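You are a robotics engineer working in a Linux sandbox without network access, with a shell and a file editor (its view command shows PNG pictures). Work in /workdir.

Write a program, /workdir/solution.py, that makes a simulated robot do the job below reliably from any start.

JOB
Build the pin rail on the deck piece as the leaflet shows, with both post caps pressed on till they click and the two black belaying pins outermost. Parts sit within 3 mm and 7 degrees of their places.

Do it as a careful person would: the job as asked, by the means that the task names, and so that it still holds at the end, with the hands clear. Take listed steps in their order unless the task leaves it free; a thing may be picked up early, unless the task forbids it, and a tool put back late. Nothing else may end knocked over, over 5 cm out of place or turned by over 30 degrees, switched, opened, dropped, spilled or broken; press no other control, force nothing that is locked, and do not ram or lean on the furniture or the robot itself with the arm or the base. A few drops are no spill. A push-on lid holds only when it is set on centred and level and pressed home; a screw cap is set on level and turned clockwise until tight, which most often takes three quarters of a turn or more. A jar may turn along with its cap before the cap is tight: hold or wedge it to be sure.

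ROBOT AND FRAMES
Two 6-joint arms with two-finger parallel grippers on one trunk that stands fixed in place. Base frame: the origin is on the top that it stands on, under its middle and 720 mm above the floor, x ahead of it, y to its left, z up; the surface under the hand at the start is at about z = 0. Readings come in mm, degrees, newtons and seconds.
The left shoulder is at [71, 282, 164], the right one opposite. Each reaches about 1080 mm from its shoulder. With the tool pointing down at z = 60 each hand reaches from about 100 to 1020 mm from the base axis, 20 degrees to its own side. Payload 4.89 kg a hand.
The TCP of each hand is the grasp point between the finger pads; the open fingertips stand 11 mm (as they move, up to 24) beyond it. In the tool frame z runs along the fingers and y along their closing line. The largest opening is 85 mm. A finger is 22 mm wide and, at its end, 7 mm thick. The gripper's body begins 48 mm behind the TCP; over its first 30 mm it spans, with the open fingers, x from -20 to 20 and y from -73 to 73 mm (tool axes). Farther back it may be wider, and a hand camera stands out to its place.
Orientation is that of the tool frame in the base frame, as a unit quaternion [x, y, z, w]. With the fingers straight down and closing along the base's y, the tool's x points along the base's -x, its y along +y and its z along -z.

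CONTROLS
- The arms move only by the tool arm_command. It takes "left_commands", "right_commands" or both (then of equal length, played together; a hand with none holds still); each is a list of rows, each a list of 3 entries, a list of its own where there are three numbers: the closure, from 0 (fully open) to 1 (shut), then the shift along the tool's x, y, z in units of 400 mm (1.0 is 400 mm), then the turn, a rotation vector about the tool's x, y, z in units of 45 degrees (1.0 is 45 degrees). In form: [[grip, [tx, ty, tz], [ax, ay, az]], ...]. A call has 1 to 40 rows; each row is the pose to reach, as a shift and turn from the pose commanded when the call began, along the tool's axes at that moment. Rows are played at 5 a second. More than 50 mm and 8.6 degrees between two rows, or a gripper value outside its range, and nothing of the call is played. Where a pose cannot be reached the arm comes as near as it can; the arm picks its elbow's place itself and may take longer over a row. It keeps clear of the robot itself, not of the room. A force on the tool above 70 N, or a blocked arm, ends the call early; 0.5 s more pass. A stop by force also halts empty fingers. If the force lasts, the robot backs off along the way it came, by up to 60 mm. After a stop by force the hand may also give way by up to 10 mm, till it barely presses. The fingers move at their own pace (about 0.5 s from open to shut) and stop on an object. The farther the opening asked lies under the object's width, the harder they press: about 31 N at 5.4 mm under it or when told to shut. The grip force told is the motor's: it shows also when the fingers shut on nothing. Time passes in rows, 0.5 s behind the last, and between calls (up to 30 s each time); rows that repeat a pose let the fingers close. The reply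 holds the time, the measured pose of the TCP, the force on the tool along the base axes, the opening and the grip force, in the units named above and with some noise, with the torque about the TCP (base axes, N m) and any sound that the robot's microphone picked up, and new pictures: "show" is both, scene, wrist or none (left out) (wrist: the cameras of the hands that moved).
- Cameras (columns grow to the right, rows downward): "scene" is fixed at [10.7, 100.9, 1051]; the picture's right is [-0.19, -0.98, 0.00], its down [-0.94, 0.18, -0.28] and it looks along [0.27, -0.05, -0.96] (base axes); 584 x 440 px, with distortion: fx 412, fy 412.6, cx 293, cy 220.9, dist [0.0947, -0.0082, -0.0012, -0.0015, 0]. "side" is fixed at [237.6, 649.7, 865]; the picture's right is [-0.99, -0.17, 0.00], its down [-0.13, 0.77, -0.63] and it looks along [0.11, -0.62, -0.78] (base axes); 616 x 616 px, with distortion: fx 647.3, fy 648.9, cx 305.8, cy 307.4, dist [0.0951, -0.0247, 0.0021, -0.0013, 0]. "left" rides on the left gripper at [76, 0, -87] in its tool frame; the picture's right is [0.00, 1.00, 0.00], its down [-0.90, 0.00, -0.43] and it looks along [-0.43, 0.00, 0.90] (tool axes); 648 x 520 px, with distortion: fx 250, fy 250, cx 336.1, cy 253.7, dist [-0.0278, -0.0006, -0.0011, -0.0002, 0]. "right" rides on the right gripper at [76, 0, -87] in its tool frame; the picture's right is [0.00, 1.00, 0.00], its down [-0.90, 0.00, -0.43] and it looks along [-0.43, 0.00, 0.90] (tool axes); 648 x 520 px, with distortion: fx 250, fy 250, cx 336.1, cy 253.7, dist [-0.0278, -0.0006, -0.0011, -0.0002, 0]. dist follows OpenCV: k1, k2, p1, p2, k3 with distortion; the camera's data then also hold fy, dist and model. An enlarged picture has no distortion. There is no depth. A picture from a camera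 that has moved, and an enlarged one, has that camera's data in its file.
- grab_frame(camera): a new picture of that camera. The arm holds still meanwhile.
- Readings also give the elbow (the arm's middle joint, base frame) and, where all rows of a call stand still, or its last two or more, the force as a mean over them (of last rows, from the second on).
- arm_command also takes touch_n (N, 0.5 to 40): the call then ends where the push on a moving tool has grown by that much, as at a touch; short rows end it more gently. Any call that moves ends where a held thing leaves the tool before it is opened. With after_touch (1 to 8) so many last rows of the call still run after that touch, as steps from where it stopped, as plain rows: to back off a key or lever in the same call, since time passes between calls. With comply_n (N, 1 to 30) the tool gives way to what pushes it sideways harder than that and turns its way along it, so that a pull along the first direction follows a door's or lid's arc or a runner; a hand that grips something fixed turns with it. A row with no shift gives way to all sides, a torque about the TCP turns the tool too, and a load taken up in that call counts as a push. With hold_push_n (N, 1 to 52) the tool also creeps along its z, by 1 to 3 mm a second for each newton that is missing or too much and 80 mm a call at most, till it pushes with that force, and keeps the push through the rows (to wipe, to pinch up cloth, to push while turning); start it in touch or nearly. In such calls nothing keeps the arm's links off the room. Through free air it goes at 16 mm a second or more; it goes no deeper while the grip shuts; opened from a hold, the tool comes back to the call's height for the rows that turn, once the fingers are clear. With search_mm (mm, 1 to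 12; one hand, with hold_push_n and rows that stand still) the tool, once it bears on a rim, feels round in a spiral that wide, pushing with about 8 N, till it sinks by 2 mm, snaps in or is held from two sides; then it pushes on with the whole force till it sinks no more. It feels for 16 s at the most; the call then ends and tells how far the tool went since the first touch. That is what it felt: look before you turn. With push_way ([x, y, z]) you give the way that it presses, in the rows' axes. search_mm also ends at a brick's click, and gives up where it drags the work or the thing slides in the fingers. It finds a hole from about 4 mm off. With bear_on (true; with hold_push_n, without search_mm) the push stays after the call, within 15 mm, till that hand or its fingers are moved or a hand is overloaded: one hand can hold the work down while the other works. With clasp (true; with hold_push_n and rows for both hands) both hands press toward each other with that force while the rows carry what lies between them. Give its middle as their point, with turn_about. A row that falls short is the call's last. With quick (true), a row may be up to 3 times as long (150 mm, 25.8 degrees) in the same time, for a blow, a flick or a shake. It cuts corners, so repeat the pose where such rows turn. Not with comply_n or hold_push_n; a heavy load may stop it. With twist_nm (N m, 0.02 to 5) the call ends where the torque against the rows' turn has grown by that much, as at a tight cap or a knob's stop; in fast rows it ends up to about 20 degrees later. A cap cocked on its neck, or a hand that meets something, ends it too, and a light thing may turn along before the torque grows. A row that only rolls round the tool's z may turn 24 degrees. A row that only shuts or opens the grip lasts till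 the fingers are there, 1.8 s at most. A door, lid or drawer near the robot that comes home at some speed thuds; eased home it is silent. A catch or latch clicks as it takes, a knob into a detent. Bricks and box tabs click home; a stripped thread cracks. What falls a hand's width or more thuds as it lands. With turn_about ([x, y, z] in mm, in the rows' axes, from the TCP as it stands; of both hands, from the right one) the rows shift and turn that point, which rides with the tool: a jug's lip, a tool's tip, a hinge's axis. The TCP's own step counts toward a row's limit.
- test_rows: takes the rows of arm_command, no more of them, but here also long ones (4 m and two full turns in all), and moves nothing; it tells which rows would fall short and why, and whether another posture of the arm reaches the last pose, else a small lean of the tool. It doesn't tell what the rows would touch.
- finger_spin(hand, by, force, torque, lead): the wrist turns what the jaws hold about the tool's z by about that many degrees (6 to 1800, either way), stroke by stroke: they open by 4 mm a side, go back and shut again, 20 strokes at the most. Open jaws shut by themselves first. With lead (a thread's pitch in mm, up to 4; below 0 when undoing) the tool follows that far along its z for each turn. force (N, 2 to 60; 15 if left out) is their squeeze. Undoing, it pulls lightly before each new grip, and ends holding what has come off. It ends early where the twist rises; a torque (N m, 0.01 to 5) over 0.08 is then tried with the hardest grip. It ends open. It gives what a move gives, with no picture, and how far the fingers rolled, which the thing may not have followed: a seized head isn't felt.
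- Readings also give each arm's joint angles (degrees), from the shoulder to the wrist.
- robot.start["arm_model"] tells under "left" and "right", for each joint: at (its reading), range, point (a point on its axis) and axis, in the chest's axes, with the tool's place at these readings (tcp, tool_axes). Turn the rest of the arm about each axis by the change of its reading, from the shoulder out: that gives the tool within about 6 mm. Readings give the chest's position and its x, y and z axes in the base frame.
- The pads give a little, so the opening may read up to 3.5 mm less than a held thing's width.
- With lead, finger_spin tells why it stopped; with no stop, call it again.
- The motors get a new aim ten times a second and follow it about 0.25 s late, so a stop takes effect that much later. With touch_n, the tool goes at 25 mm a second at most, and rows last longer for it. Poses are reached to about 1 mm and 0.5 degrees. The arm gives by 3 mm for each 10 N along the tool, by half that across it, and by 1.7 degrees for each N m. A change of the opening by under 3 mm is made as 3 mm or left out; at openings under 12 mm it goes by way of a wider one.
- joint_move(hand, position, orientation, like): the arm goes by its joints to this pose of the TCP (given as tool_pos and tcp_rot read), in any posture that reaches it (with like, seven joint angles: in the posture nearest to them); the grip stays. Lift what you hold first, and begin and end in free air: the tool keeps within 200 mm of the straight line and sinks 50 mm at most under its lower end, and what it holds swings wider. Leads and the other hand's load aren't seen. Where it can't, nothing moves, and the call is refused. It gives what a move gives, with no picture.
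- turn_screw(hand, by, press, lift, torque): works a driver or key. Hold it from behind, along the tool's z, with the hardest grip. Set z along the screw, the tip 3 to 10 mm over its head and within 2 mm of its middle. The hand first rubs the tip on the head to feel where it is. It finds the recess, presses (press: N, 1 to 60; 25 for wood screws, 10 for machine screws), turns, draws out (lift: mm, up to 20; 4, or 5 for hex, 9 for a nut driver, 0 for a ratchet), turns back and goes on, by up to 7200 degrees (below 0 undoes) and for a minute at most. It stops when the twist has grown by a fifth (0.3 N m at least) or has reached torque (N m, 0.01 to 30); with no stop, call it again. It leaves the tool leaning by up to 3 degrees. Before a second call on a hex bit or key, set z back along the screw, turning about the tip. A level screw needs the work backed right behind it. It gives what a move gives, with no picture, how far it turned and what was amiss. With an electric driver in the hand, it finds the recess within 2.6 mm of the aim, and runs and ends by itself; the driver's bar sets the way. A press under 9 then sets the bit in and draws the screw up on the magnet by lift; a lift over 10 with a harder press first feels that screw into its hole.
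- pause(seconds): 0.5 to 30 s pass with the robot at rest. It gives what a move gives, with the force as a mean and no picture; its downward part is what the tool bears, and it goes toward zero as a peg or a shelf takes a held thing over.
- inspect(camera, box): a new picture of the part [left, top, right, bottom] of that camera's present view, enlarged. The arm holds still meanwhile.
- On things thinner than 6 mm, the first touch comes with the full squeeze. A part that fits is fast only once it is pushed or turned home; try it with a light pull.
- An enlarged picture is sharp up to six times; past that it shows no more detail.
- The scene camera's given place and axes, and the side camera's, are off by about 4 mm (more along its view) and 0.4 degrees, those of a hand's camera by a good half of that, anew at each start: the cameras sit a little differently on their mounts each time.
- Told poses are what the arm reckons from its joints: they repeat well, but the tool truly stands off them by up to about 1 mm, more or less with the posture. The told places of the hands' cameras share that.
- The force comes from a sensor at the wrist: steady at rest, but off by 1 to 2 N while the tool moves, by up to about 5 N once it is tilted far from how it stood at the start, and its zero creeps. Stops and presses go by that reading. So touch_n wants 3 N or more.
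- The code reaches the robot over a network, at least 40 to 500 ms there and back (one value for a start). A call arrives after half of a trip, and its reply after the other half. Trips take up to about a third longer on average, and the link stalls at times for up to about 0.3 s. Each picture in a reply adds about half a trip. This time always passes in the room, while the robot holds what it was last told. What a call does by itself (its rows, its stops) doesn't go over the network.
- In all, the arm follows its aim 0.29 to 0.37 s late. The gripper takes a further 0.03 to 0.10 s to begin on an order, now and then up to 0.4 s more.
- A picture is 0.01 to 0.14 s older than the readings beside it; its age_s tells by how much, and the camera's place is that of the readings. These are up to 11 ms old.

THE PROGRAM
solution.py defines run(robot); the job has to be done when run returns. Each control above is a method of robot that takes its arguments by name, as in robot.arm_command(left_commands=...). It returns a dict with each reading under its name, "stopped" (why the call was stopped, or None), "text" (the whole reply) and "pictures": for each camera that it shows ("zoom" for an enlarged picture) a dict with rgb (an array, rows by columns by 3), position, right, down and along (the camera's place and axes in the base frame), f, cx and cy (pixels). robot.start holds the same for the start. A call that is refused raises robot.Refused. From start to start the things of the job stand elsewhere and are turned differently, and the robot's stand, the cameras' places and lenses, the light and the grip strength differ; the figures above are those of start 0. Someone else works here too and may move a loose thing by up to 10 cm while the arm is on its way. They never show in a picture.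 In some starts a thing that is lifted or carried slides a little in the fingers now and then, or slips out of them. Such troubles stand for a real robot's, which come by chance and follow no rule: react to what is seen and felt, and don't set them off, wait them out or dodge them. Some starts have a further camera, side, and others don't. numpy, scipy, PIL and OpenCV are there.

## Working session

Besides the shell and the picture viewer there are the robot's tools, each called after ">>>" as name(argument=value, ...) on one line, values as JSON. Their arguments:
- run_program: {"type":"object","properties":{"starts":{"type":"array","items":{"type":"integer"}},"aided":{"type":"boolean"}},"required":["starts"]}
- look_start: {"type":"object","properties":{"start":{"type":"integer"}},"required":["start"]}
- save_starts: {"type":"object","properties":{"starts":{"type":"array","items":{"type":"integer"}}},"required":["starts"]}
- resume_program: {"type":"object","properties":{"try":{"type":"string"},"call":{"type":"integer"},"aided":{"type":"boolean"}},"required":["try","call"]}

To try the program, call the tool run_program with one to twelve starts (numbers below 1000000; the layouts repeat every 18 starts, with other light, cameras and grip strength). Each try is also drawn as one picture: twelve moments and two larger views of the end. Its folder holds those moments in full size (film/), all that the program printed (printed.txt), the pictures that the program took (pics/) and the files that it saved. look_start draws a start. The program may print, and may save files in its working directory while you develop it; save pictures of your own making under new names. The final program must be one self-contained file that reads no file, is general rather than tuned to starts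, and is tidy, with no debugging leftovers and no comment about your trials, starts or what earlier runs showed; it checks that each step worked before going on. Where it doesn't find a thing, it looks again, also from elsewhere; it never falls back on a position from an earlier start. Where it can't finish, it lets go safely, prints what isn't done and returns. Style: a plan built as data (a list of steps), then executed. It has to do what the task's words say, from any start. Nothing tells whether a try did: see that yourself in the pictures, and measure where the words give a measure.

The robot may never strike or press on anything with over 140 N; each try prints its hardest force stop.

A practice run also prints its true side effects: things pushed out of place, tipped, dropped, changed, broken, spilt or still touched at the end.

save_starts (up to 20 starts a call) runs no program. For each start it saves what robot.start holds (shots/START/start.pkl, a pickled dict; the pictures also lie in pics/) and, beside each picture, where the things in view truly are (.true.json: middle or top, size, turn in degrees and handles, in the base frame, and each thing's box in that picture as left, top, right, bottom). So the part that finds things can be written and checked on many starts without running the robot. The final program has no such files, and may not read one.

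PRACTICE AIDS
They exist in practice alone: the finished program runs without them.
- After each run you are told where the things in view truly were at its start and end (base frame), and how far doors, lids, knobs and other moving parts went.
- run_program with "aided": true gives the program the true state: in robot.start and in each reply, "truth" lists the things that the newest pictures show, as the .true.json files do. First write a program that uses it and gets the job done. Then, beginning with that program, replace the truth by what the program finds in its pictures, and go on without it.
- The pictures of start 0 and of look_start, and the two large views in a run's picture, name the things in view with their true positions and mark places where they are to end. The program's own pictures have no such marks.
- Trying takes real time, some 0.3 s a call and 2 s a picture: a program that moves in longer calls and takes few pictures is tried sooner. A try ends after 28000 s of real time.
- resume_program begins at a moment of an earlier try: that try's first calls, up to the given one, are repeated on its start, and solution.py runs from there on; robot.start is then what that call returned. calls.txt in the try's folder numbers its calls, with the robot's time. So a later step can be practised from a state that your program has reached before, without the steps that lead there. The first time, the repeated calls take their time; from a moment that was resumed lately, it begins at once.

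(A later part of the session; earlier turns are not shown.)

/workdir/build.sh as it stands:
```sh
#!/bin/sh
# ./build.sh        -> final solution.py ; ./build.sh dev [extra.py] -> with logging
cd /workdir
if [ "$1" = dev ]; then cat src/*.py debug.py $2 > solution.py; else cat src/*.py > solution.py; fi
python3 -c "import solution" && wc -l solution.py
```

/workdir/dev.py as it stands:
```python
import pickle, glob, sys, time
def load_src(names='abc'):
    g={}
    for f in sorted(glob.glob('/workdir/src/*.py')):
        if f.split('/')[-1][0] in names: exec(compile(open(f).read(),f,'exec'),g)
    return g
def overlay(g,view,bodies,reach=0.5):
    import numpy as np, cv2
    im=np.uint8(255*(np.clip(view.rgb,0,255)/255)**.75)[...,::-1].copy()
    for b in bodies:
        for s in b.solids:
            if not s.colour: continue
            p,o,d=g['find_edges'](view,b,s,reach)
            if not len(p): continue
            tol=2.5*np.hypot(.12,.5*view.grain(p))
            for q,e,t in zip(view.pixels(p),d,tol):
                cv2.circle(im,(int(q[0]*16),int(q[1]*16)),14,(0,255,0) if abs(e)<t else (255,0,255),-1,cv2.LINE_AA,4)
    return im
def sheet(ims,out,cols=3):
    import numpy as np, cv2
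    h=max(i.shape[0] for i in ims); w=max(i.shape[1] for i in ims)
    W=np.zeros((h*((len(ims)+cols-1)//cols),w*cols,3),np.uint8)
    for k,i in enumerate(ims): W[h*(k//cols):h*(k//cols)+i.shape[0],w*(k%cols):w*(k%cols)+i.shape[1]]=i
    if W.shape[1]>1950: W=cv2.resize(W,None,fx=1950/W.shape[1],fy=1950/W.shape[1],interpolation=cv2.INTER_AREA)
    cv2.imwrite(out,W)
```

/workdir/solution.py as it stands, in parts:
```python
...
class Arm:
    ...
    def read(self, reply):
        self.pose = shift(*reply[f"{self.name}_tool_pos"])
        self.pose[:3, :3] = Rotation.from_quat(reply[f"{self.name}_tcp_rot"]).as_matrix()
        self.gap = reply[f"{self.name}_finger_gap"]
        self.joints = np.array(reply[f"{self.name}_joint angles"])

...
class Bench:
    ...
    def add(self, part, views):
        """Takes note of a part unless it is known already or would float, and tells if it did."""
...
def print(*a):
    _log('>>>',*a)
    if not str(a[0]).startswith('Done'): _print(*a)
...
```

```bash
cd /workdir && cat src/f_planner.py
```

```text
# ---------------------------------------------------------------- choosing a move

HOVER = 20
NEARBY = 40
LIFT = 45
LET_GO = 7
PEEK = 40
MOST_LEAN = 70
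LEANS = range(-165, 180, 15)
# Where the fingertips' middle may be instead of right on a part: to the side, and how deep.
LIGHT_HOLDS = ((0, 3.5), (4, 7), (6, 5), (7.5, 3.5), (1.5, 3), (-1.5, 3), (-6, 3.5), (8, 2.5),
               (0, 2))

# grip: the tool's pose on the part     opening: the gap before     back: the way in and out
Grasp = namedtuple("Grasp", "arm part grip opening back")
# touch: the tool's pose on the part    pull: how it moves from there
Stroke = namedtuple("Stroke", "arm touch pull")


def span(part, grip):
    """A part's width between the fingers."""
    return min(round(np.ptp(part.corners @ grip[:3, 1])), OPEN - LET_GO)


def upward(pose):
    """The direction that leads up in the plane of a tool's finger plates."""
    return unit(UP - pose[2, 1] * pose[:3, 1])


def grips(part, way, height):
    """The tool's poses on a part for one direction and height, the firmest first."""
    kind, downhill = part.kind, -np.copysign(1, (part.pose @ way)[2, 0])
    holds = [(0, kind.depth), (0, kind.depth / 2 + 1), *LIGHT_HOLDS]
    if kind is RAIL:
        holds += [(0, 1), (0, -1)]
    tip = fingertip(span(part, way))
    return [shift(z=height) @ way @ shift(-across * downhill, 0, depth - tip)
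            for across, depth in holds]


class Seat:
    """Where a kind of part fits into a base, and how high over that it first touches.

    The limits are for the hand's lean, and for how far the held part may push the seat aside.
    """

    most_tip = 0

    def __init__(self, kind, base, place, entry, most_lean=MOST_LEAN, most_bend=1.0):
        self.kind, self.base, self.place = kind, base, place
        self.entry, self.most_lean, self.most_bend = entry, most_lean, most_bend
        self.twists = [turn(x=flip) @ turn(z=spin) for flip in kind.flips for spin in kind.spins]

    @property
    def pose(self):
        return self.base.pose @ self.place

    @property
    def part(self):
        return Body(self.kind.solids, self.pose, self.kind)

    def framing(self, part):
        """Points round a part and round the mouth of the seat, for a picture to take in."""
        mouth = self.pose[:3, 3] + circle(38 if self.kind is POST else 28, self.entry)
        return np.vstack([mouth, swept(part.extent, box((-8, 8), (-8, 8), (0, 10)))])

    def ways(self):
        """The directions from which fingers may shut on the part, with heights and costs."""
        return [(turn(z=spin) @ turn(y=180 + lean), self.kind.grips, 0)
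                for spin, lean in product(self.kind.spins, LEANS)]

    def least_lean(self, way):
        lean = min(lean_of(self.pose @ twist @ way) for twist in self.twists)
        return max(0, lean - self.most_tip)

    def poses(self, grip):
        """The poses in which a part held by a grip may be let go here, each with its cost."""
        return [(self.pose @ twist, 0) for twist in self.twists
                if lean_of(self.pose @ twist @ grip) < self.most_lean + self.most_tip]


class Place(Seat):
    """A place in the open, into which a part falls when it is put down a little tipped."""

    def __init__(self, kind, base, place, most_tip):
        super().__init__(kind, base, place, entry=20)
        self.most_tip = most_tip

    def ways(self):
        low, high = self.part.ends[:, 2]
        heights = sorted(np.linspace(low + 7, high - 7, round((high - low) ** 0.5 / 1.7)),
                         key=lambda height: abs(height - self.kind.grips[0]))
        spins = [turn(z=spin) for spin in range(0, 360, 15)]
        across = [(spin @ turn(x=skew) @ turn(y=180 + lean), heights, abs(skew) / 6)
                  for spin, skew, lean in product(spins, (0, 25, -25), LEANS)]
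        by_the_ends = [(spin @ turn(x=side), [(low + high) / 2], 2)
                       for spin, side in product(spins, (90, -90))]
        return across + by_the_ends

    def poses(self, grip):
        part, results = self.part, []
        for (pose, _), share in product(super().poses(grip), (0, 1 / 3, 2 / 3, 1)):
            hand = pose @ grip
            tip = unit(np.cross(hand[:3, 2], -UP)) * share * min(self.most_tip, lean_of(hand))
            tipped = nudged(pose, shift(*part.centre), (0, 0, 0, *tip))
            fall = BOARD_TOP - carry(tipped, part.corners)[:, 2].min()
            if lean_of(tipped @ grip) < self.most_lean and fall < 30:
                results.append((raised(tipped, fall), fall / 3))
        return results


class Planner:
    """Chooses how to take hold of parts, with regard to where they are to go."""

    def __init__(self, bench):
        self.bench = bench
        self.tried = []

    def setbacks(self, pose):
        """How often the fingers have already tried much the same pose, either way round."""
        gaps = [apart(pose @ turn(z=roll), other) for roll in (0, 180) for other in self.tried]
        return sum(distance < 40 and degrees < 20 for distance, degrees in gaps)

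    # Where a part may go on its way

    def places(self, part, upright=False):
        """Places on the board where a part can lie or stand, the most open and handy first."""
        bench = self.bench
        things = bench.fixtures + bench.parts + bench.holders(POST) + bench.holders(WOODEN_PIN)
        things = [thing for thing in things if thing not in (part, bench.board)]
        attitude = (np.eye(4) if upright else turn(y=90)) @ shift(*-part.middle)
        attitude = raised(attitude, -carry(attitude, part.corners)[:, 2].min())
        options = []
        for x, y, yaw in product((-85, -45, 0, 80), range(-220, 221, 55),
                                 (0,) if upright else range(0, 360, 45)):
            pose = shift(x, y) @ turn(z=yaw) @ attitude
            axis = carry(pose, np.linspace(*part.ends, 13))
            probes = carry(bench.board.pose, swept(axis, [(0, 0, 0), (0, 0, 80)]))
            space = min(thing.distance(probes, 70).min() for thing in things)
            if space > 25 and (abs(axis[:, :2]) < (115, 250)).all():
                hand = placed(DOWN, carry(bench.board.pose, (x, y, 0)))
                cost = min(arm.linkage.strain(hand) for arm in bench.arms) - space / 25
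                options.append((cost, Place(part.kind, bench.board, pose, 21 if upright else 45)))
        return [place for place, in cheapest_first(options)]

    def stands(self, part, most_depth=np.inf):
        """Where a part can be stood upright, to be taken again from above.

        It goes into a holder by no more than a depth, and slides down the rest once let go.
        """
        if part.kind is CAP:
            return self.places(part, upright=True)[:6]
        seats = []
        for holder in self.bench.holders(part.kind):
            depth = min(top := holder.ends[1, 2], most_depth)
            seats.append(Seat(part.kind, holder, shift(z=top - depth), depth))
        others = [other for other in self.bench.parts if other is not part]
        return [seat for seat in seats if not any(seat.part.meets(other, 3) for other in others)]

    def handy_places(self, part, seat):
        """Places from which a part that lies there can be seated or stood upright."""
        def is_handy(place):
            pose, part.pose = part.pose, place.pose
            try:
                return any(self.move([part], goals, 4) for goals in (self.stands(part), [seat]))
            finally:
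                part.pose = pose

        return list(islice(filter(is_handy, self.places(part)[:40]), 8))

    # How it may be held

    def endings(self, arm, part, grip, goals):
        """Goals and a held part's poses there that leave room for the hand, the easiest first."""
        things, width = self.bench.obstacles(arm, part), span(part, grip)
        options = []
        for goal in goals:
            for pose, cost in goal.poses(grip):
                if arm.load:
                    above = raised(pose @ grip, goal.entry + HOVER)
                    cost += apart(arm.pose, above)[1] / 200 + (stride(arm.pose, above) > NEARBY)
                options.append((cost + arm.linkage.strain(pose @ grip), goal, pose))
        for goal, pose in cheapest_first(options)[:40]:
            if all(arm.linkage.fits(raised(pose @ grip, height), width + more, 0.5, things)
                   for height, more in ((0, LET_GO), (0, 0), (goal.entry + HOVER, LET_GO))):
                yield goal, pose

    def reachable_endings(self, arm, part, grip, goals):
        for goal, pose in islice(self.endings(arm, part, grip, goals), 6):
            hand = pose @ grip
            if self.bench.take_turn(arm).reaches(raised(hand, goal.entry + HOVER), hand):
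                yield goal, pose

    def grasp_by(self, arm, part, grip, play):
        """The grasp by which a hand comes to a grip with so much play to each side, or None."""
        things, pose, width = self.bench.obstacles(arm, part), part.pose @ grip, span(part, grip)
        if (not arm.linkage.fits(pose, width, 0.7, things)
                or Body(gripper(width + 4), pose).meets(part, 1)):
            return None
        aside = play * unit(np.cross(UP, pose[:3, 1]))
        for back, more in product((upward(pose), -pose[:3, 2]), (20, 12, 7)):
            lifted = part.at(shift(*LIFT * back) @ part.pose)
            if (all(arm.linkage.fits(shift(*offset) @ pose, width + more + 2 * play, 0.7, things)
                    for offset in (aside, -aside, 15 * back, 35 * back, 60 * back))
                    and not any(lifted.meets(thing, 0) for thing in things)):
                return Grasp(arm, part, grip, width + more, back)
        return None

    def options(self, part, goal):
        """The grips worth trying: the cost of each, the group it is in, itself and its play."""
        for number, (way, heights, cost) in enumerate(goal.ways()):
            pose = part.pose @ way
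            if (lean_of(pose) > MOST_LEAN or abs(pose[2, 1]) > 0.75 or span(part, way) > OPEN - 20
                    or (lean := goal.least_lean(way)) > goal.most_lean - 3):
                continue
            for (rank, height), arm in product(enumerate(heights), self.bench.arms):
                pose = part.pose @ shift(z=height) @ way
                total = (cost + lean_cost(lean) + self.bench.effort(arm, pose) + 0.3 * rank
                         + 2 * self.setbacks(pose))
                for (lightness, grip), play in product(enumerate(grips(part, way, height)), (2, 0)):
                    yield total + lightness / 4 - play / 2, (arm, part, number, rank), grip, play

    def grasps(self, parts, goals):
        """Grasps that fit and that serve one of these like goals, the easiest first."""
        options = [option for part in parts if goals for option in self.options(part, goals[0])]
        served = set()
        for group, grip, play in cheapest_first(options):
            grasp = group not in served and self.grasp_by(*group[:2], grip, play)
            if grasp and any(self.endings(*grasp[:3], goals)):
                served.add(group)
                yield grasp

    def stages(self, parts, seat):
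        """Parts with goals for them: the seat itself, then stands, then handier places."""
        yield parts, [seat]
        for part in parts:
            yield [part], self.stands(part)
        for part in parts:
            yield [part], self.handy_places(part, seat)

    def goal_for(self, grasp, goals):
        """A goal to which the arm can take a part by a grasp, all the way, or None."""
        arm, part, grip, opening, back = grasp
        things = self.bench.obstacles(arm, part)
        before, after = (shift(*far * back) @ part.pose @ grip for far in (60, LIFT))
        empty = Passage(arm.linkage, things, opening)
        loaded = Passage(arm.linkage, things, span(part, grip), part.at(inv(grip)))
        if (self.bench.take_turn(arm).reaches(before, part.pose @ grip)
                and any(empty.routes(arm.aim, before))):
            for goal, pose in self.reachable_endings(arm, part, grip, goals):
                if any(loaded.routes(after, raised(pose @ grip, goal.entry + HOVER))):
                    return goal
        return None

    def move(self, parts, goals, tries):
        """A grasp and a goal that go together, or None."""
        for grasp in islice(self.grasps(parts, goals), tries):
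            if goal := self.goal_for(grasp, goals):
                return grasp, goal
        return None

    def next_move(self, parts, seat):
        """A move that brings one of these parts nearer to a seat, or None; strays go first."""
        strays = [part for part in parts if self.bench.is_astray(part)]
        for group in (strays, [part for part in parts if part not in strays]):
            for some, goals in self.stages(group, seat):
                if move := self.move(some, goals, 40):
                    return move
        return None

    # How a part that leaves the fingers no room may be rolled into the open

    def crowding(self, part, offset):
        """The share of the room round a part that things would take up, if it were shifted."""
        rings = np.vstack([circle(*ring) for ring in product(range(6, 40, 4), (0, 70))])
        probes = swept(carry(part.pose, np.linspace(*part.ends, 5)) + offset, rings)
        return np.any([thing.distance(probes, 1) < 0
                       for thing in self.bench.things() if thing is not part], 0).mean()

    def strokes(self, part):
        """Strokes with their costs; the part rolls as far on the fingertips as on the ground."""
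        x, y, _ = part.pose[:3, 2]
        for bearing, far in product(range(0, 360, 30), (4, 7, 11, 16)):
            frame = turn(z=np.degrees(np.arctan2(y, x)) + bearing)
            cost = 60 * self.crowding(part, far * frame[:3, 0]) + abs(bearing % 180 - 90) / 30
            for lean, roll, arm in product((0, 7, 14, 21), (0, 180), self.bench.arms):
                hand = frame @ turn(y=lean) @ DOWN
                top = part.extent[(part.extent @ hand[:3, 2]).argmin()]
                pose = placed(hand, top) @ shift(far - 9, 0, -fingertip(0)) @ turn(z=roll)
                yield (cost + lean / 8 + (self.bench.effort(arm, pose) + self.setbacks(pose)) / 2,
                       Stroke(arm, inv(part.pose) @ pose, far * (frame - hand)[:3, 0]))

    def stroke_for(self, part):
        """The best stroke that an arm can make on a part, or None."""
        for stroke, in cheapest_first(self.strokes(part)):
            arm, pose = stroke.arm, part.pose @ stroke.touch
            things = self.bench.obstacles(arm, part)
            poses = [shift(*pull) @ pose @ shift(z=-back)
                     for pull, back in product(((0, 0, 0), stroke.pull), (0, 30, 60))]
            if (Passage(arm.linkage, things, 0).allows(poses, 1)
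                    and any(Passage(arm.linkage, things, PEEK).routes(arm.aim, poses[2]))
                    and self.bench.take_turn(arm).reaches(poses[2], pose)):
                return stroke
        return None
```

```bash
cd /workdir && cat src/g_job.py
```

```text
# ---------------------------------------------------------------- building

PECKS = ((0, 0), (0, 0), (0, 0.8), (0.7, -0.4), (-0.7, -0.4))
# A fit or a plan that breaks down on odd numbers is a setback like any other.
SETBACKS = (Trouble, ValueError, cv2.error)

Step = namedtuple("Step", "stage name action seat")


def misfit(part, pose):
    """How far a part's ends are from their places at a pose: sideways, and upward."""
    errors = min((carry(part.pose, part.ends) - carry(pose @ turn(x=flip), part.ends)
                  for flip in part.kind.flips), key=norm)
    return norm(errors[:, :2], axis=1).max(), errors[:, 2].max()


def aligns(view, bodies, freedom):
    """Moves a view's camera so that bodies lie on their edges, and tells whether that worked."""
    before = view.pose
    worked = fit([(view, body) for body in bodies], {view: freedom}) > FOUND
    if not worked:
        view.pose = before
    return worked


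def shows_at(view, part, pose, tolerance):
    """Whether a view shows a part at a pose, and no higher than a tolerance over it."""
    known, part.pose = part.pose, pose
    sureness = match([view], part, Freedom(shift(*part.centre), 0.5, 0.5, 3, 0.7, 0.7, 0.5))
    sideways, height = misfit(part, pose)
    part.pose = known
    return sureness > FOUND and sideways < 2.5 and height < tolerance


class Builder:
    """Carries out the steps of the plan on a bench."""

    def __init__(self, bench):
        self.bench, self.planner = bench, Planner(bench)
        self.done = {}

    @property
    def built(self):
        return [self.bench.deck, *dict.fromkeys(self.done.values())]

    @property
    def firm(self):
        return [body for body in self.built if not body.kind or body.kind.spins is not ROUND]

    def loose_parts(self, kind):
        return [part for part in self.bench.parts if part.kind is kind and part not in self.built]

    def lose(self, part, why):
        self.bench.forget(part)
        self.done = {name: other for name, other in self.done.items() if other is not part}
        return Trouble(f"the {part.kind.name} {why}")

    # Measuring

    def slide_build(self, move, share=1.0):
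        """Moves the deck and all on it along the board, by a share of a move."""
        frame = self.bench.deck.pose
        change = inv(frame) @ move @ frame
        step = share * np.r_[change[:2, 3], 0, 0, 0, turn_of(change)[2]]
        for body in self.built:
            body.pose = nudged(body.pose, frame, step)

    def find_deck(self):
        """Looks whether the deck has been moved with all that is on it, and takes note of it."""
        def overlap(move):
            votes = np.zeros_like(evidence[deck])
            for body, own in evidence.items():
                np.copyto(votes, own, where=view.silhouette(body.solids[0], move @ body.pose))
            return np.maximum(votes, -0.2).sum()

        def refine():
            free = dict.fromkeys(self.built, Freedom(deck.pose, 5, 5, 0.01, 0.001, 0.001, 3))
            return fit([(view, body) for body in self.firm], free, (8, 6) + WIDE), deck.pose

        deck, steps = self.bench.deck, np.linspace(-1, 1, 15)
        view = self.bench.view_of(deck.centre + circle(220, 40))
        view.blockers = [body for body in view.blockers if body not in self.built]
        evidence = {body: view.evidence(body, view.pose[:3, 2]) for body in self.built}
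        view.blockers += self.built
        results = [(0.6, deck.pose), refine()]
        for far, yaws in ((105, range(-32, 33, 8)), (14, range(-6, 7, 2))):
            self.slide_build(max((nudged(np.eye(4), deck.pose, (x, y, 0, 0, 0, yaw)) for x, y, yaw
                                  in product(far * steps, far * steps, yaws)), key=overlap))
        results.append(refine())
        self.slide_build(max(results, key=lambda result: result[0])[1] @ inv(deck.pose))

    def sight(self, view, seat):
        """A seat's pose as a view has it, or None: from all that is firm round it, then its rim."""
        start, on_deck = view.pose, seat.base is self.bench.deck
        marks = self.firm if on_deck else self.bench.holders(seat.kind)
        rim = [body for body in marks if body.meets(seat.part, 3)] or marks
        frame = raised(placed(np.eye(4), seat.pose[:3, 3]), seat.entry)
        if not aligns(view, marks, Freedom(frame, 2, 2, 0.7, 0.15, 0.15, 0.4)):
            return None
        aligns(view, rim, Freedom(frame, 0.5, 0.5, 0.01, 0.01, 0.01, 0.1))
        move, view.pose = start @ inv(view.pose), start
        seen = move @ seat.pose
        if on_deck:
            self.slide_build(move, 0.5)
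        return seen

    def measure(self, arm, seat, doubtful):
        """Finds how the held part sits in the fingers; returns the seat as this hand sees it.

        A hand's own camera can hardly tell how far off the part is, so in doubt the other helps.
        """
        part = arm.load
        points = seat.framing(part)
        view = self.bench.look(arm, points)
        expected = part.pose = arm.pose @ arm.hold
        sureness = find_held([view], part, arm.pose)
        seen = self.sight(view, seat)
        leaning = part.kind is not RAIL and lean_of(arm.pose) > 10
        if (doubtful or leaning or seen is None or sureness < SURE
                or norm(misfit(part, expected)) > 2.5):
            with suppress(NoWay):
                other = self.bench.view_of(swept(points, box(*3 * [(-15, 15)])), part)
                if (also := self.sight(other, seat)) is not None:
                    seen = also if seen is None else seen
                    other.pose = seen @ inv(also) @ other.pose
                part.pose = expected
                sureness = find_held([view, other], part, arm.pose)
        if sureness < FOUND:
            raise Trouble(f"the {part.kind.name} is not to be made out in the fingers")
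        arm.hold = inv(arm.pose) @ part.pose
        return seen

    def is_seated(self, part, seat, tolerance, view=None):
        """Whether a part is in its seat; where a view leaves doubt, it is looked at again."""
        part.pose = seat.pose
        view = view or self.bench.look(self.bench.arm, seat.framing(part))
        for looks_left in (2, 1, 0):
            seen = self.sight(view, seat)
            if seen is None:
                self.find_deck()
            part.pose = seat.pose
            if seen is not None and shows_at(view, part, seen, tolerance):
                return True
            if looks_left:
                view = self.bench.view_of(seat.framing(part), part)
        return False

    # Handling

    def confirm(self, arm, part):
        """Sees that a part is still where it was, and takes its place from this hand's camera."""
        view, known = self.bench.look(arm, swept(part.extent, square(15, 0))), part.at(part.pose)
        if track([view], part, Freedom(shift(*part.centre), 4, 4, 0.7, 0.7, 0.7, 3)) > FOUND:
            gone = norm(part.centre - known.centre) > 6
            self.bench.rest(part)
        else:
            part.pose = known.pose
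            gone = filled([view], part) < 0.3 and view.shows(part.points, part).mean() > 0.3
        if gone:
            raise self.lose(part, "is not to be seen where it was")

    def pick(self, grasp):
        arm, part, grip, opening, back = grasp
        self.planner.tried.append(part.pose @ grip)
        self.bench.travel(arm, shift(*60 * back) @ part.pose @ grip, opening)
        self.confirm(arm, part)
        pose = part.pose @ grip
        if not hand_fits(pose, opening, -0.5, self.bench.obstacles(arm, part)):
            raise NoWay(f"seen closely, the {part.kind.name} leaves the fingers no room")
        arm.move(shift(*55 * back) @ pose)
        arm.move(shift(*6 * back) @ pose, 5, touch_n=5)
        if apart(arm.pose, pose)[0] < 9:
            arm.move(pose, 2.5, touch_n=4)
        arrived = apart(arm.pose, pose)[0] < 3
        if arrived:
            with suppress(Trouble):  # Whatever stops the call, the gap tells what is held.
                arm.grip(0)
        if arrived and 3 < arm.gap < span(part, grip) + 3:
            hold = inv(arm.pose) @ part.pose
            arm.load, arm.hold = part, shift(y=-(hold @ grip)[1, 3]) @ hold
        else:
            arm.grip(opening)
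        arm.move(shift(*LIFT * back) @ pose, 10)
        if not arm.load:
            raise self.lose(part, "was not between the fingers" if arrived
                            else "was not reached, as the fingers touched something")

    def draw_out(self, part):
        """Lays the shut fingertips on a part and rolls it away from what hems it in."""
        stroke = self.planner.stroke_for(part)
        if stroke is None:
            raise self.lose(part, "lies where no hand can take it")
        arm, touch, pull = stroke
        self.planner.tried.append(part.pose @ touch)
        self.bench.travel(arm, part.pose @ touch @ shift(z=-60), PEEK)
        self.confirm(arm, part)
        self.bench.forget(part)
        pose = part.pose @ touch
        arm.grip(0)
        arm.move(pose @ shift(z=-50), 10)
        if not arm.move(pose @ shift(z=-6), 5, touch_n=5):
            arm.move(pose @ shift(z=4), 1.2, touch_n=3)
        if apart(arm.pose, pose)[0] < 3:
            arm.move(arm.pose @ shift(z=1.5))
            arm.move(shift(*pull) @ arm.aim, 2, touch_n=12)
        arm.move(arm.aim @ shift(z=-60), 10)

    def hover(self, arm, goals):
        """Carries the held part over one of these goals; returns it and the part's pose there."""
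        for goal, pose in self.planner.reachable_endings(arm, arm.load, inv(arm.hold), goals):
            above = raised(pose @ inv(arm.hold), goal.entry + HOVER)
            with suppress(NoWay):
                if stride(arm.pose, above) > NEARBY:
                    self.bench.travel(arm, above, 0)
                elif stride(arm.pose, above) > 5:
                    arm.move(above, 10)
                self.bench.arm = arm
                return goal, pose
        raise NoWay(f"the hand has no room for the {arm.load.kind.name} as it is held")

    def lower(self, arm, pose, entry):
        """Lowers the held part till it bears, jiggling it; tells if it came down to a pose."""
        goal, height = pose @ inv(arm.hold), entry + 3
        arm.settle(raised(goal, height), arm.load.extent)
        for peck, (x, y) in enumerate(PECKS):
            jiggle = np.roll(circle(0.5, 0, 4), peck, 0)
            poses = [shift(*jiggle[k % 4] * (z > 1.5) + (x, y, z)) @ goal
                     for k, z in enumerate(np.arange(height, -9, -1.2))]
            arm.play(poses, touch_n=arm.load.kind.push)
            height = misfit(arm.load, pose)[1] + 1.5
            if height < 4.5:
                return True
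        return False

    def is_home(self, arm, seat, seen):
        """Whether the held part shows in its seat; if it bends the seat aside, the hand yields."""
        for _ in range(3):
            view, at_rest = self.bench.look(arm, seat.framing(arm.load)), seat.pose
            view.pose = at_rest @ inv(seen) @ view.pose
            pushed = self.sight(view, seat)
            if not shows_at(view, arm.load, at_rest if pushed is None else pushed, 3):
                return False
            if pushed is None or norm(relief := (at_rest - pushed)[:2, 3]) < seat.most_bend:
                break
            arm.settle(shift(*relief) @ arm.aim, arm.load.extent)
        return True

    def insert(self, arm, seat):
        """Brings the held part from over a seat into it, measuring anew before each try."""
        part = arm.load
        for attempt in range(5):
            seen, start = self.measure(arm, seat, doubtful=attempt > 0), arm.pose
            if seen is None:
                self.find_deck()
            _, pose = self.hover(arm, [seat])
            if seen is None or stride(arm.pose, start) > NEARBY:
                continue
            pose = seen @ inv(seat.pose) @ pose
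            if self.lower(arm, pose, seat.entry) and self.is_home(arm, seat, seen):
                return
            arm.move(raised(arm.aim, seat.entry + HOVER - misfit(part, pose)[1]), 5)
        raise Trouble(f"the {part.kind.name} does not go into its seat")

    def release(self, arm):
        part, arm.load = arm.load, None
        arm.grip(max(round(arm.gap), span(part, inv(arm.hold))) + LET_GO)
        arm.move(shift(*50 * upward(arm.aim)) @ arm.aim, 12)

    def put_down(self, arm, depth):
        """Lowers the held part till it touches, and lets it go."""
        arm.move(raised(arm.aim, -depth), 3, touch_n=4)
        self.bench.forget(arm.load)
        self.release(arm)

    def deliver(self, arm, goals):
        """Leaves the held part at one of these goals."""
        part, (goal, _) = arm.load, self.hover(arm, goals)
        if isinstance(goal, Place):
            self.put_down(arm, goal.entry + HOVER + 30)
            return
        self.insert(arm, goal)
        self.release(arm)
        if not self.is_seated(part, goal, 2.0):
            raise self.lose(part, "does not sit in its seat")

    def carry_aside(self, arm):
        """Takes the held part over an open place, so that it is not let go on the build."""
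        for place in self.planner.places(arm.load, upright=True)[:8]:
            way = place.pose[:3, 3] + 90 * UP - arm.load.centre
            with suppress(NoWay):
                self.bench.travel(arm, shift(*way) @ arm.pose, 0)
                return

    def free_hand(self, arm):
        """After trouble: a part that is still held is put down, and the hand draws back."""
        ways = (lambda: arm.grip(0),
                lambda: self.deliver(arm, self.planner.stands(arm.load)),
                lambda: self.deliver(arm, self.planner.stands(arm.load, most_depth=4)),
                lambda: self.deliver(arm, self.planner.places(arm.load)[:24]),
                lambda: self.carry_aside(arm),
                lambda: self.put_down(arm, arm.pose[2, 3]))
        for way in ways:
            if arm.load:
                with suppress(*SETBACKS):
                    way()
            if arm.load and arm.gap < 2.5:
                self.bench.forget(arm.load)
                arm.load = None
        things = self.bench.obstacles(arm, arm.load, as_they_stand=True)
        with suppress(Trouble):
            if not any(arm.passage(things).climbs(arm.aim)):
                arm.move(arm.aim @ shift(z=-40), 5, touch_n=6)
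            self.bench.park(arm)

    # The actions that steps name

    def mount(self, seat):
        """Takes a loose part, by way of a handier place if need be, and sets it into a seat."""
        name = seat.kind.name
        for _ in range(6):
            if self.bench.hints or not self.loose_parts(seat.kind):
                self.bench.survey()
            parts = self.loose_parts(seat.kind)
            if not parts:
                raise Trouble(f"no loose {name} is to be seen")
            for part in parts:
                if norm(misfit(part, seat.pose)) < 4:
                    if self.is_seated(part, seat, 2.0):
                        return part
                    raise self.lose(part, "does not sit in its seat")
            move = self.planner.next_move(parts, seat)
            if move is None:
                self.draw_out(parts[0])
                continue
            grasp, goal = move
            self.pick(grasp)
            self.deliver(grasp.arm, [goal])
            if goal is seat:
                return grasp.part
        raise Trouble(f"the {name} does not come to lie handily")

    def press(self, seat):
        """Presses a cap home with the shut fingertips, harder each time, till it clicks."""
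        bench = self.bench
        cap = min((part for part in self.built if part.kind is CAP),
                  key=lambda part: misfit(part, seat.pose))
        touches = [shift(z=CAP_HEIGHT + fingertip(0)) @ turn(z=yaw) @ DOWN for yaw in (0, 90, -90)]
        for arm, touch in cheapest_first((bench.effort(arm, seat.pose @ touch), arm, touch)
                                         for arm, touch in product(bench.arms, touches)):
            pose = seat.pose @ touch
            if (arm.linkage.fits(pose, 0, 1, bench.obstacles(arm, cap))
                    and bench.take_turn(arm).reaches(pose)):
                break
        else:
            raise Trouble("no hand has room to press the cap")
        bench.travel(arm, raised(pose, 45), PEEK)
        if not self.is_seated(cap, seat, 4.5):
            raise self.lose(cap, "does not sit on its post")
        pose = seat.pose @ touch
        bench.travel(arm, raised(pose, 25), 0)
        arm.move(raised(pose, 8), 10)
        arm.move(raised(pose, -2), 2, touch_n=4)
        arm.clicks = 0
        for force in (30, 42, 52):
            arm.play([arm.aim] * 10, hold_push_n=force)
            if arm.clicks:
                break
        arm.move(raised(arm.aim, 40), 10)
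        bench.travel(arm, raised(pose, 45), PEEK)
        if not self.is_seated(cap, seat, 2.0 if arm.clicks else 1.0):
            raise Trouble("the cap has not clicked home")
        return cap

    # Carrying out

    def is_due(self, step, plan):
        """Whether a step is still open while all earlier stages are done."""
        return step.name not in self.done and all(
            other.name in self.done for other in plan if other.stage < step.stage)

    def attempt(self, step, number):
        try:
            if number > 1:
                self.find_deck()
            part = step.action(self, step.seat)
        except SETBACKS as trouble:
            print(f"Trouble with '{step.name}': {trouble}")
            for arm in sorted(self.bench.arms, key=lambda arm: bool(arm.load)):
                self.free_hand(arm)
        else:
            self.done[step.name] = part
            self.planner.tried.clear()
            self.bench.looks.clear()
            print(f"Done: {step.name}")

    def review(self, plan):
        """Looks over the whole build; steps whose part is not in its seat are open again."""
        view = self.bench.view_of(np.vstack([body.extent for body in self.built]))
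        for step in plan:
            part = self.done.get(step.name)
            if part and not self.is_seated(part, step.seat, 3.0, view):
                print(f"Trouble with '{step.name}': {self.lose(part, 'has left its seat')}")

    def carry_out(self, plan, rounds=3, tries=5):
        for _ in range(rounds):
            for step, number in product(plan, range(tries)):
                if self.is_due(step, plan):
                    self.attempt(step, number)
            self.review(plan)
            if len(self.done) == len(plan):
                return


def make_plan(deck):
    """The leaflet's stages in their order; each seat is a pose on the top of the deck."""
    mount, press = Builder.mount, Builder.press
    sides = list(zip(("right", "left"), MORTISES))
    pins = [BLACK_PIN] + 4 * [WOODEN_PIN] + [BLACK_PIN]
    return [
        *(Step(1, f"set the {side} post", mount, Seat(POST, deck, shift(0, y, -15), entry=15))
          for side, y in sides),
        Step(2, "lay the rail", mount,
             Seat(RAIL, deck, shift(z=72) @ turn(z=90) @ turn(y=90), entry=22, most_lean=50)),
        *(Step(3, f"set the {side} cap", mount,
               Seat(CAP, deck, shift(0, y, 81), entry=6, most_lean=25)) for side, y in sides),
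        *(Step(4, f"press the {side} cap", press, Seat(CAP, deck, shift(0, y, 79), entry=8))
          for side, y in sides),
        *(Step(5, f"set a {kind.name} in hole {number}", mount,
               Seat(kind, deck, shift(0, y, 47), entry=32, most_lean=25, most_bend=0.35))
          for number, (kind, y) in enumerate(zip(pins, PIN_HOLES), 1)),
    ]


def run(robot):
    bench = Bench(robot)
    plan, builder = make_plan(bench.deck), Builder(bench)
    try:
        bench.begin([step.seat.kind for step in plan if step.action is Builder.mount])
        builder.carry_out(plan)
    except SETBACKS as trouble:
        print(f"Stopping: {trouble}")
    for arm in bench.arms:
        with suppress(Trouble):
            bench.park(arm)
    undone = [step.name for step in plan if step.name not in builder.done]
    print("Not done: " + ", ".join(undone) if undone else "The pin rail is built.")
```

```bash
cd /workdir && cp -r src tmp/src_v3i && ./build.sh && cat src/*.py | cmp - solution.py && python3 - <<'E'
import ast,re,collections
s=open('solution.py').read()
t=ast.parse(s)
names=set()
for n in ast.walk(t):
    if isinstance(n,(ast.FunctionDef,ast.ClassDef)): names.add(n.name)
for n in t.body:
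    if isinstance(n,ast.Assign):
        for x in n.targets:
            for y in ast.walk(x):
                if isinstance(y,ast.Name): names.add(y.id)
    if isinstance(n,(ast.Import,ast.ImportFrom)):
        for a in n.names: names.add(a.asname or a.name)
for n in sorted(names):
    if len(re.findall(r'\b'+n+r'\b',s))<2: print('unused',n)
E
head -40 fake.py
```

```text
2086 solution.py
"""dev only: kinematic stand-in for the robot, with seeing replaced by the truth, to exercise planner and routes"""
import sys, json, io, contextlib
from dev import *
g=load_src('abcdefg'); globals().update({k:v for k,v in g.items() if not k.startswith('__')})
np.set_printoptions(precision=1,suppress=True,linewidth=200)
KINDS={'bitt post':POST,'pin rail':RAIL,'post cap':CAP,'wooden belaying pin':WOODEN_PIN,'iron belaying pin':BLACK_PIN}
def P(p): return f'{p[:3,3].round()} z{p[:3,2].round(2)} y{p[:3,1].round(2)}'
class R:
    class Refused(Exception): pass
def play(s,poses,**o):
    for a,b in zip([s.aim]+poses,poses): assert apart(a,b)[0]<50 and apart(a,b)[1]<8.6,apart(a,b)
    s.pose=s.aim=poses[-1]; j=s.linkage.solve(s.pose); s.rowcount=getattr(s,'rowcount',0)+len(poses)
    if j is not None: s.joints=j
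    if s.load: s.load.pose=s.pose@s.hold
    else: s.gap=s.opening
Arm.play=play; Arm.can_follow=lambda s,poses:True
def world(s):
    r=R(); r.start=pickle.load(open(f'/workdir/shots/{s}/start.pkl','rb'))
    T={(t['name'],tuple(t['centre'])):t for f in glob.glob(f'/workdir/shots/{s}/pics/*.true.json') for t in json.load(open(f))['things'] if 'centre' in t}
    b=Bench(r); b.calibrate=lambda a:None; b.survey=lambda:None
    def ff():
        post=max((t for t in T.values() if t['name']=='bitt post'),key=lambda t:t['centre'][1]); l=[t for t in T.values() if 'leaflet' in t['name']][0]
        board=[t for t in T.values() if 'board' in t['name']]
        c=board[0]['centre'][:2] if board else np.array(post['centre'][:2])-(50,230)
        b.board.pose=shift(*c,9); b.deck.pose=b.board.pose@DECK_ON_BOARD; b.leaflet.pose=shift(*l['centre'][:2])@turn(z=l['yaw']+90); return True
    b.find_fixtures=ff; r.grab_frame=lambda camera:r.start
    plan=make_plan(b.deck); b.begin([x.seat.kind for x in plan if x.action is Builder.mount])
    b.parts=[Body(POST.solids,h.pose,POST) for h in b.holders(POST)]+[Body(k.solids,h.pose,k) for h,k in zip(b.holders(WOODEN_PIN),[BLACK_PIN]+4*[WOODEN_PIN]+[BLACK_PIN])]
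    for t in T.values():
        k=KINDS.get(t['name'])
        if k is RAIL or k is CAP:
            p=Body(k.solids,kind=k); best=[]
            for ax in ([(1,0),(-1,0),(0,1),(0,-1)]):
                p.pose=shift(*t['centre'])@turn(z=t['yaw'])@turn(*np.array(ax)*t['tilt'])@(turn(y=90) if k is RAIL else np.eye(4))@shift(*-p.middle)
                best.append((min(x.distance(p.points,3).min() for x in (b.room[0],b.board)),p.pose))
            p.pose=max(best,key=lambda x:x[0])[1]; b.rest(p); b.parts.append(p)
    B=Builder(b); B.log=[]
    def look(arm,points): b.looks.append((middle_of(points),(arm.pose@arm.camera)[:3,3]))
    b.look=look; B.confirm=lambda a,p:None
    def pick(grasp):
```

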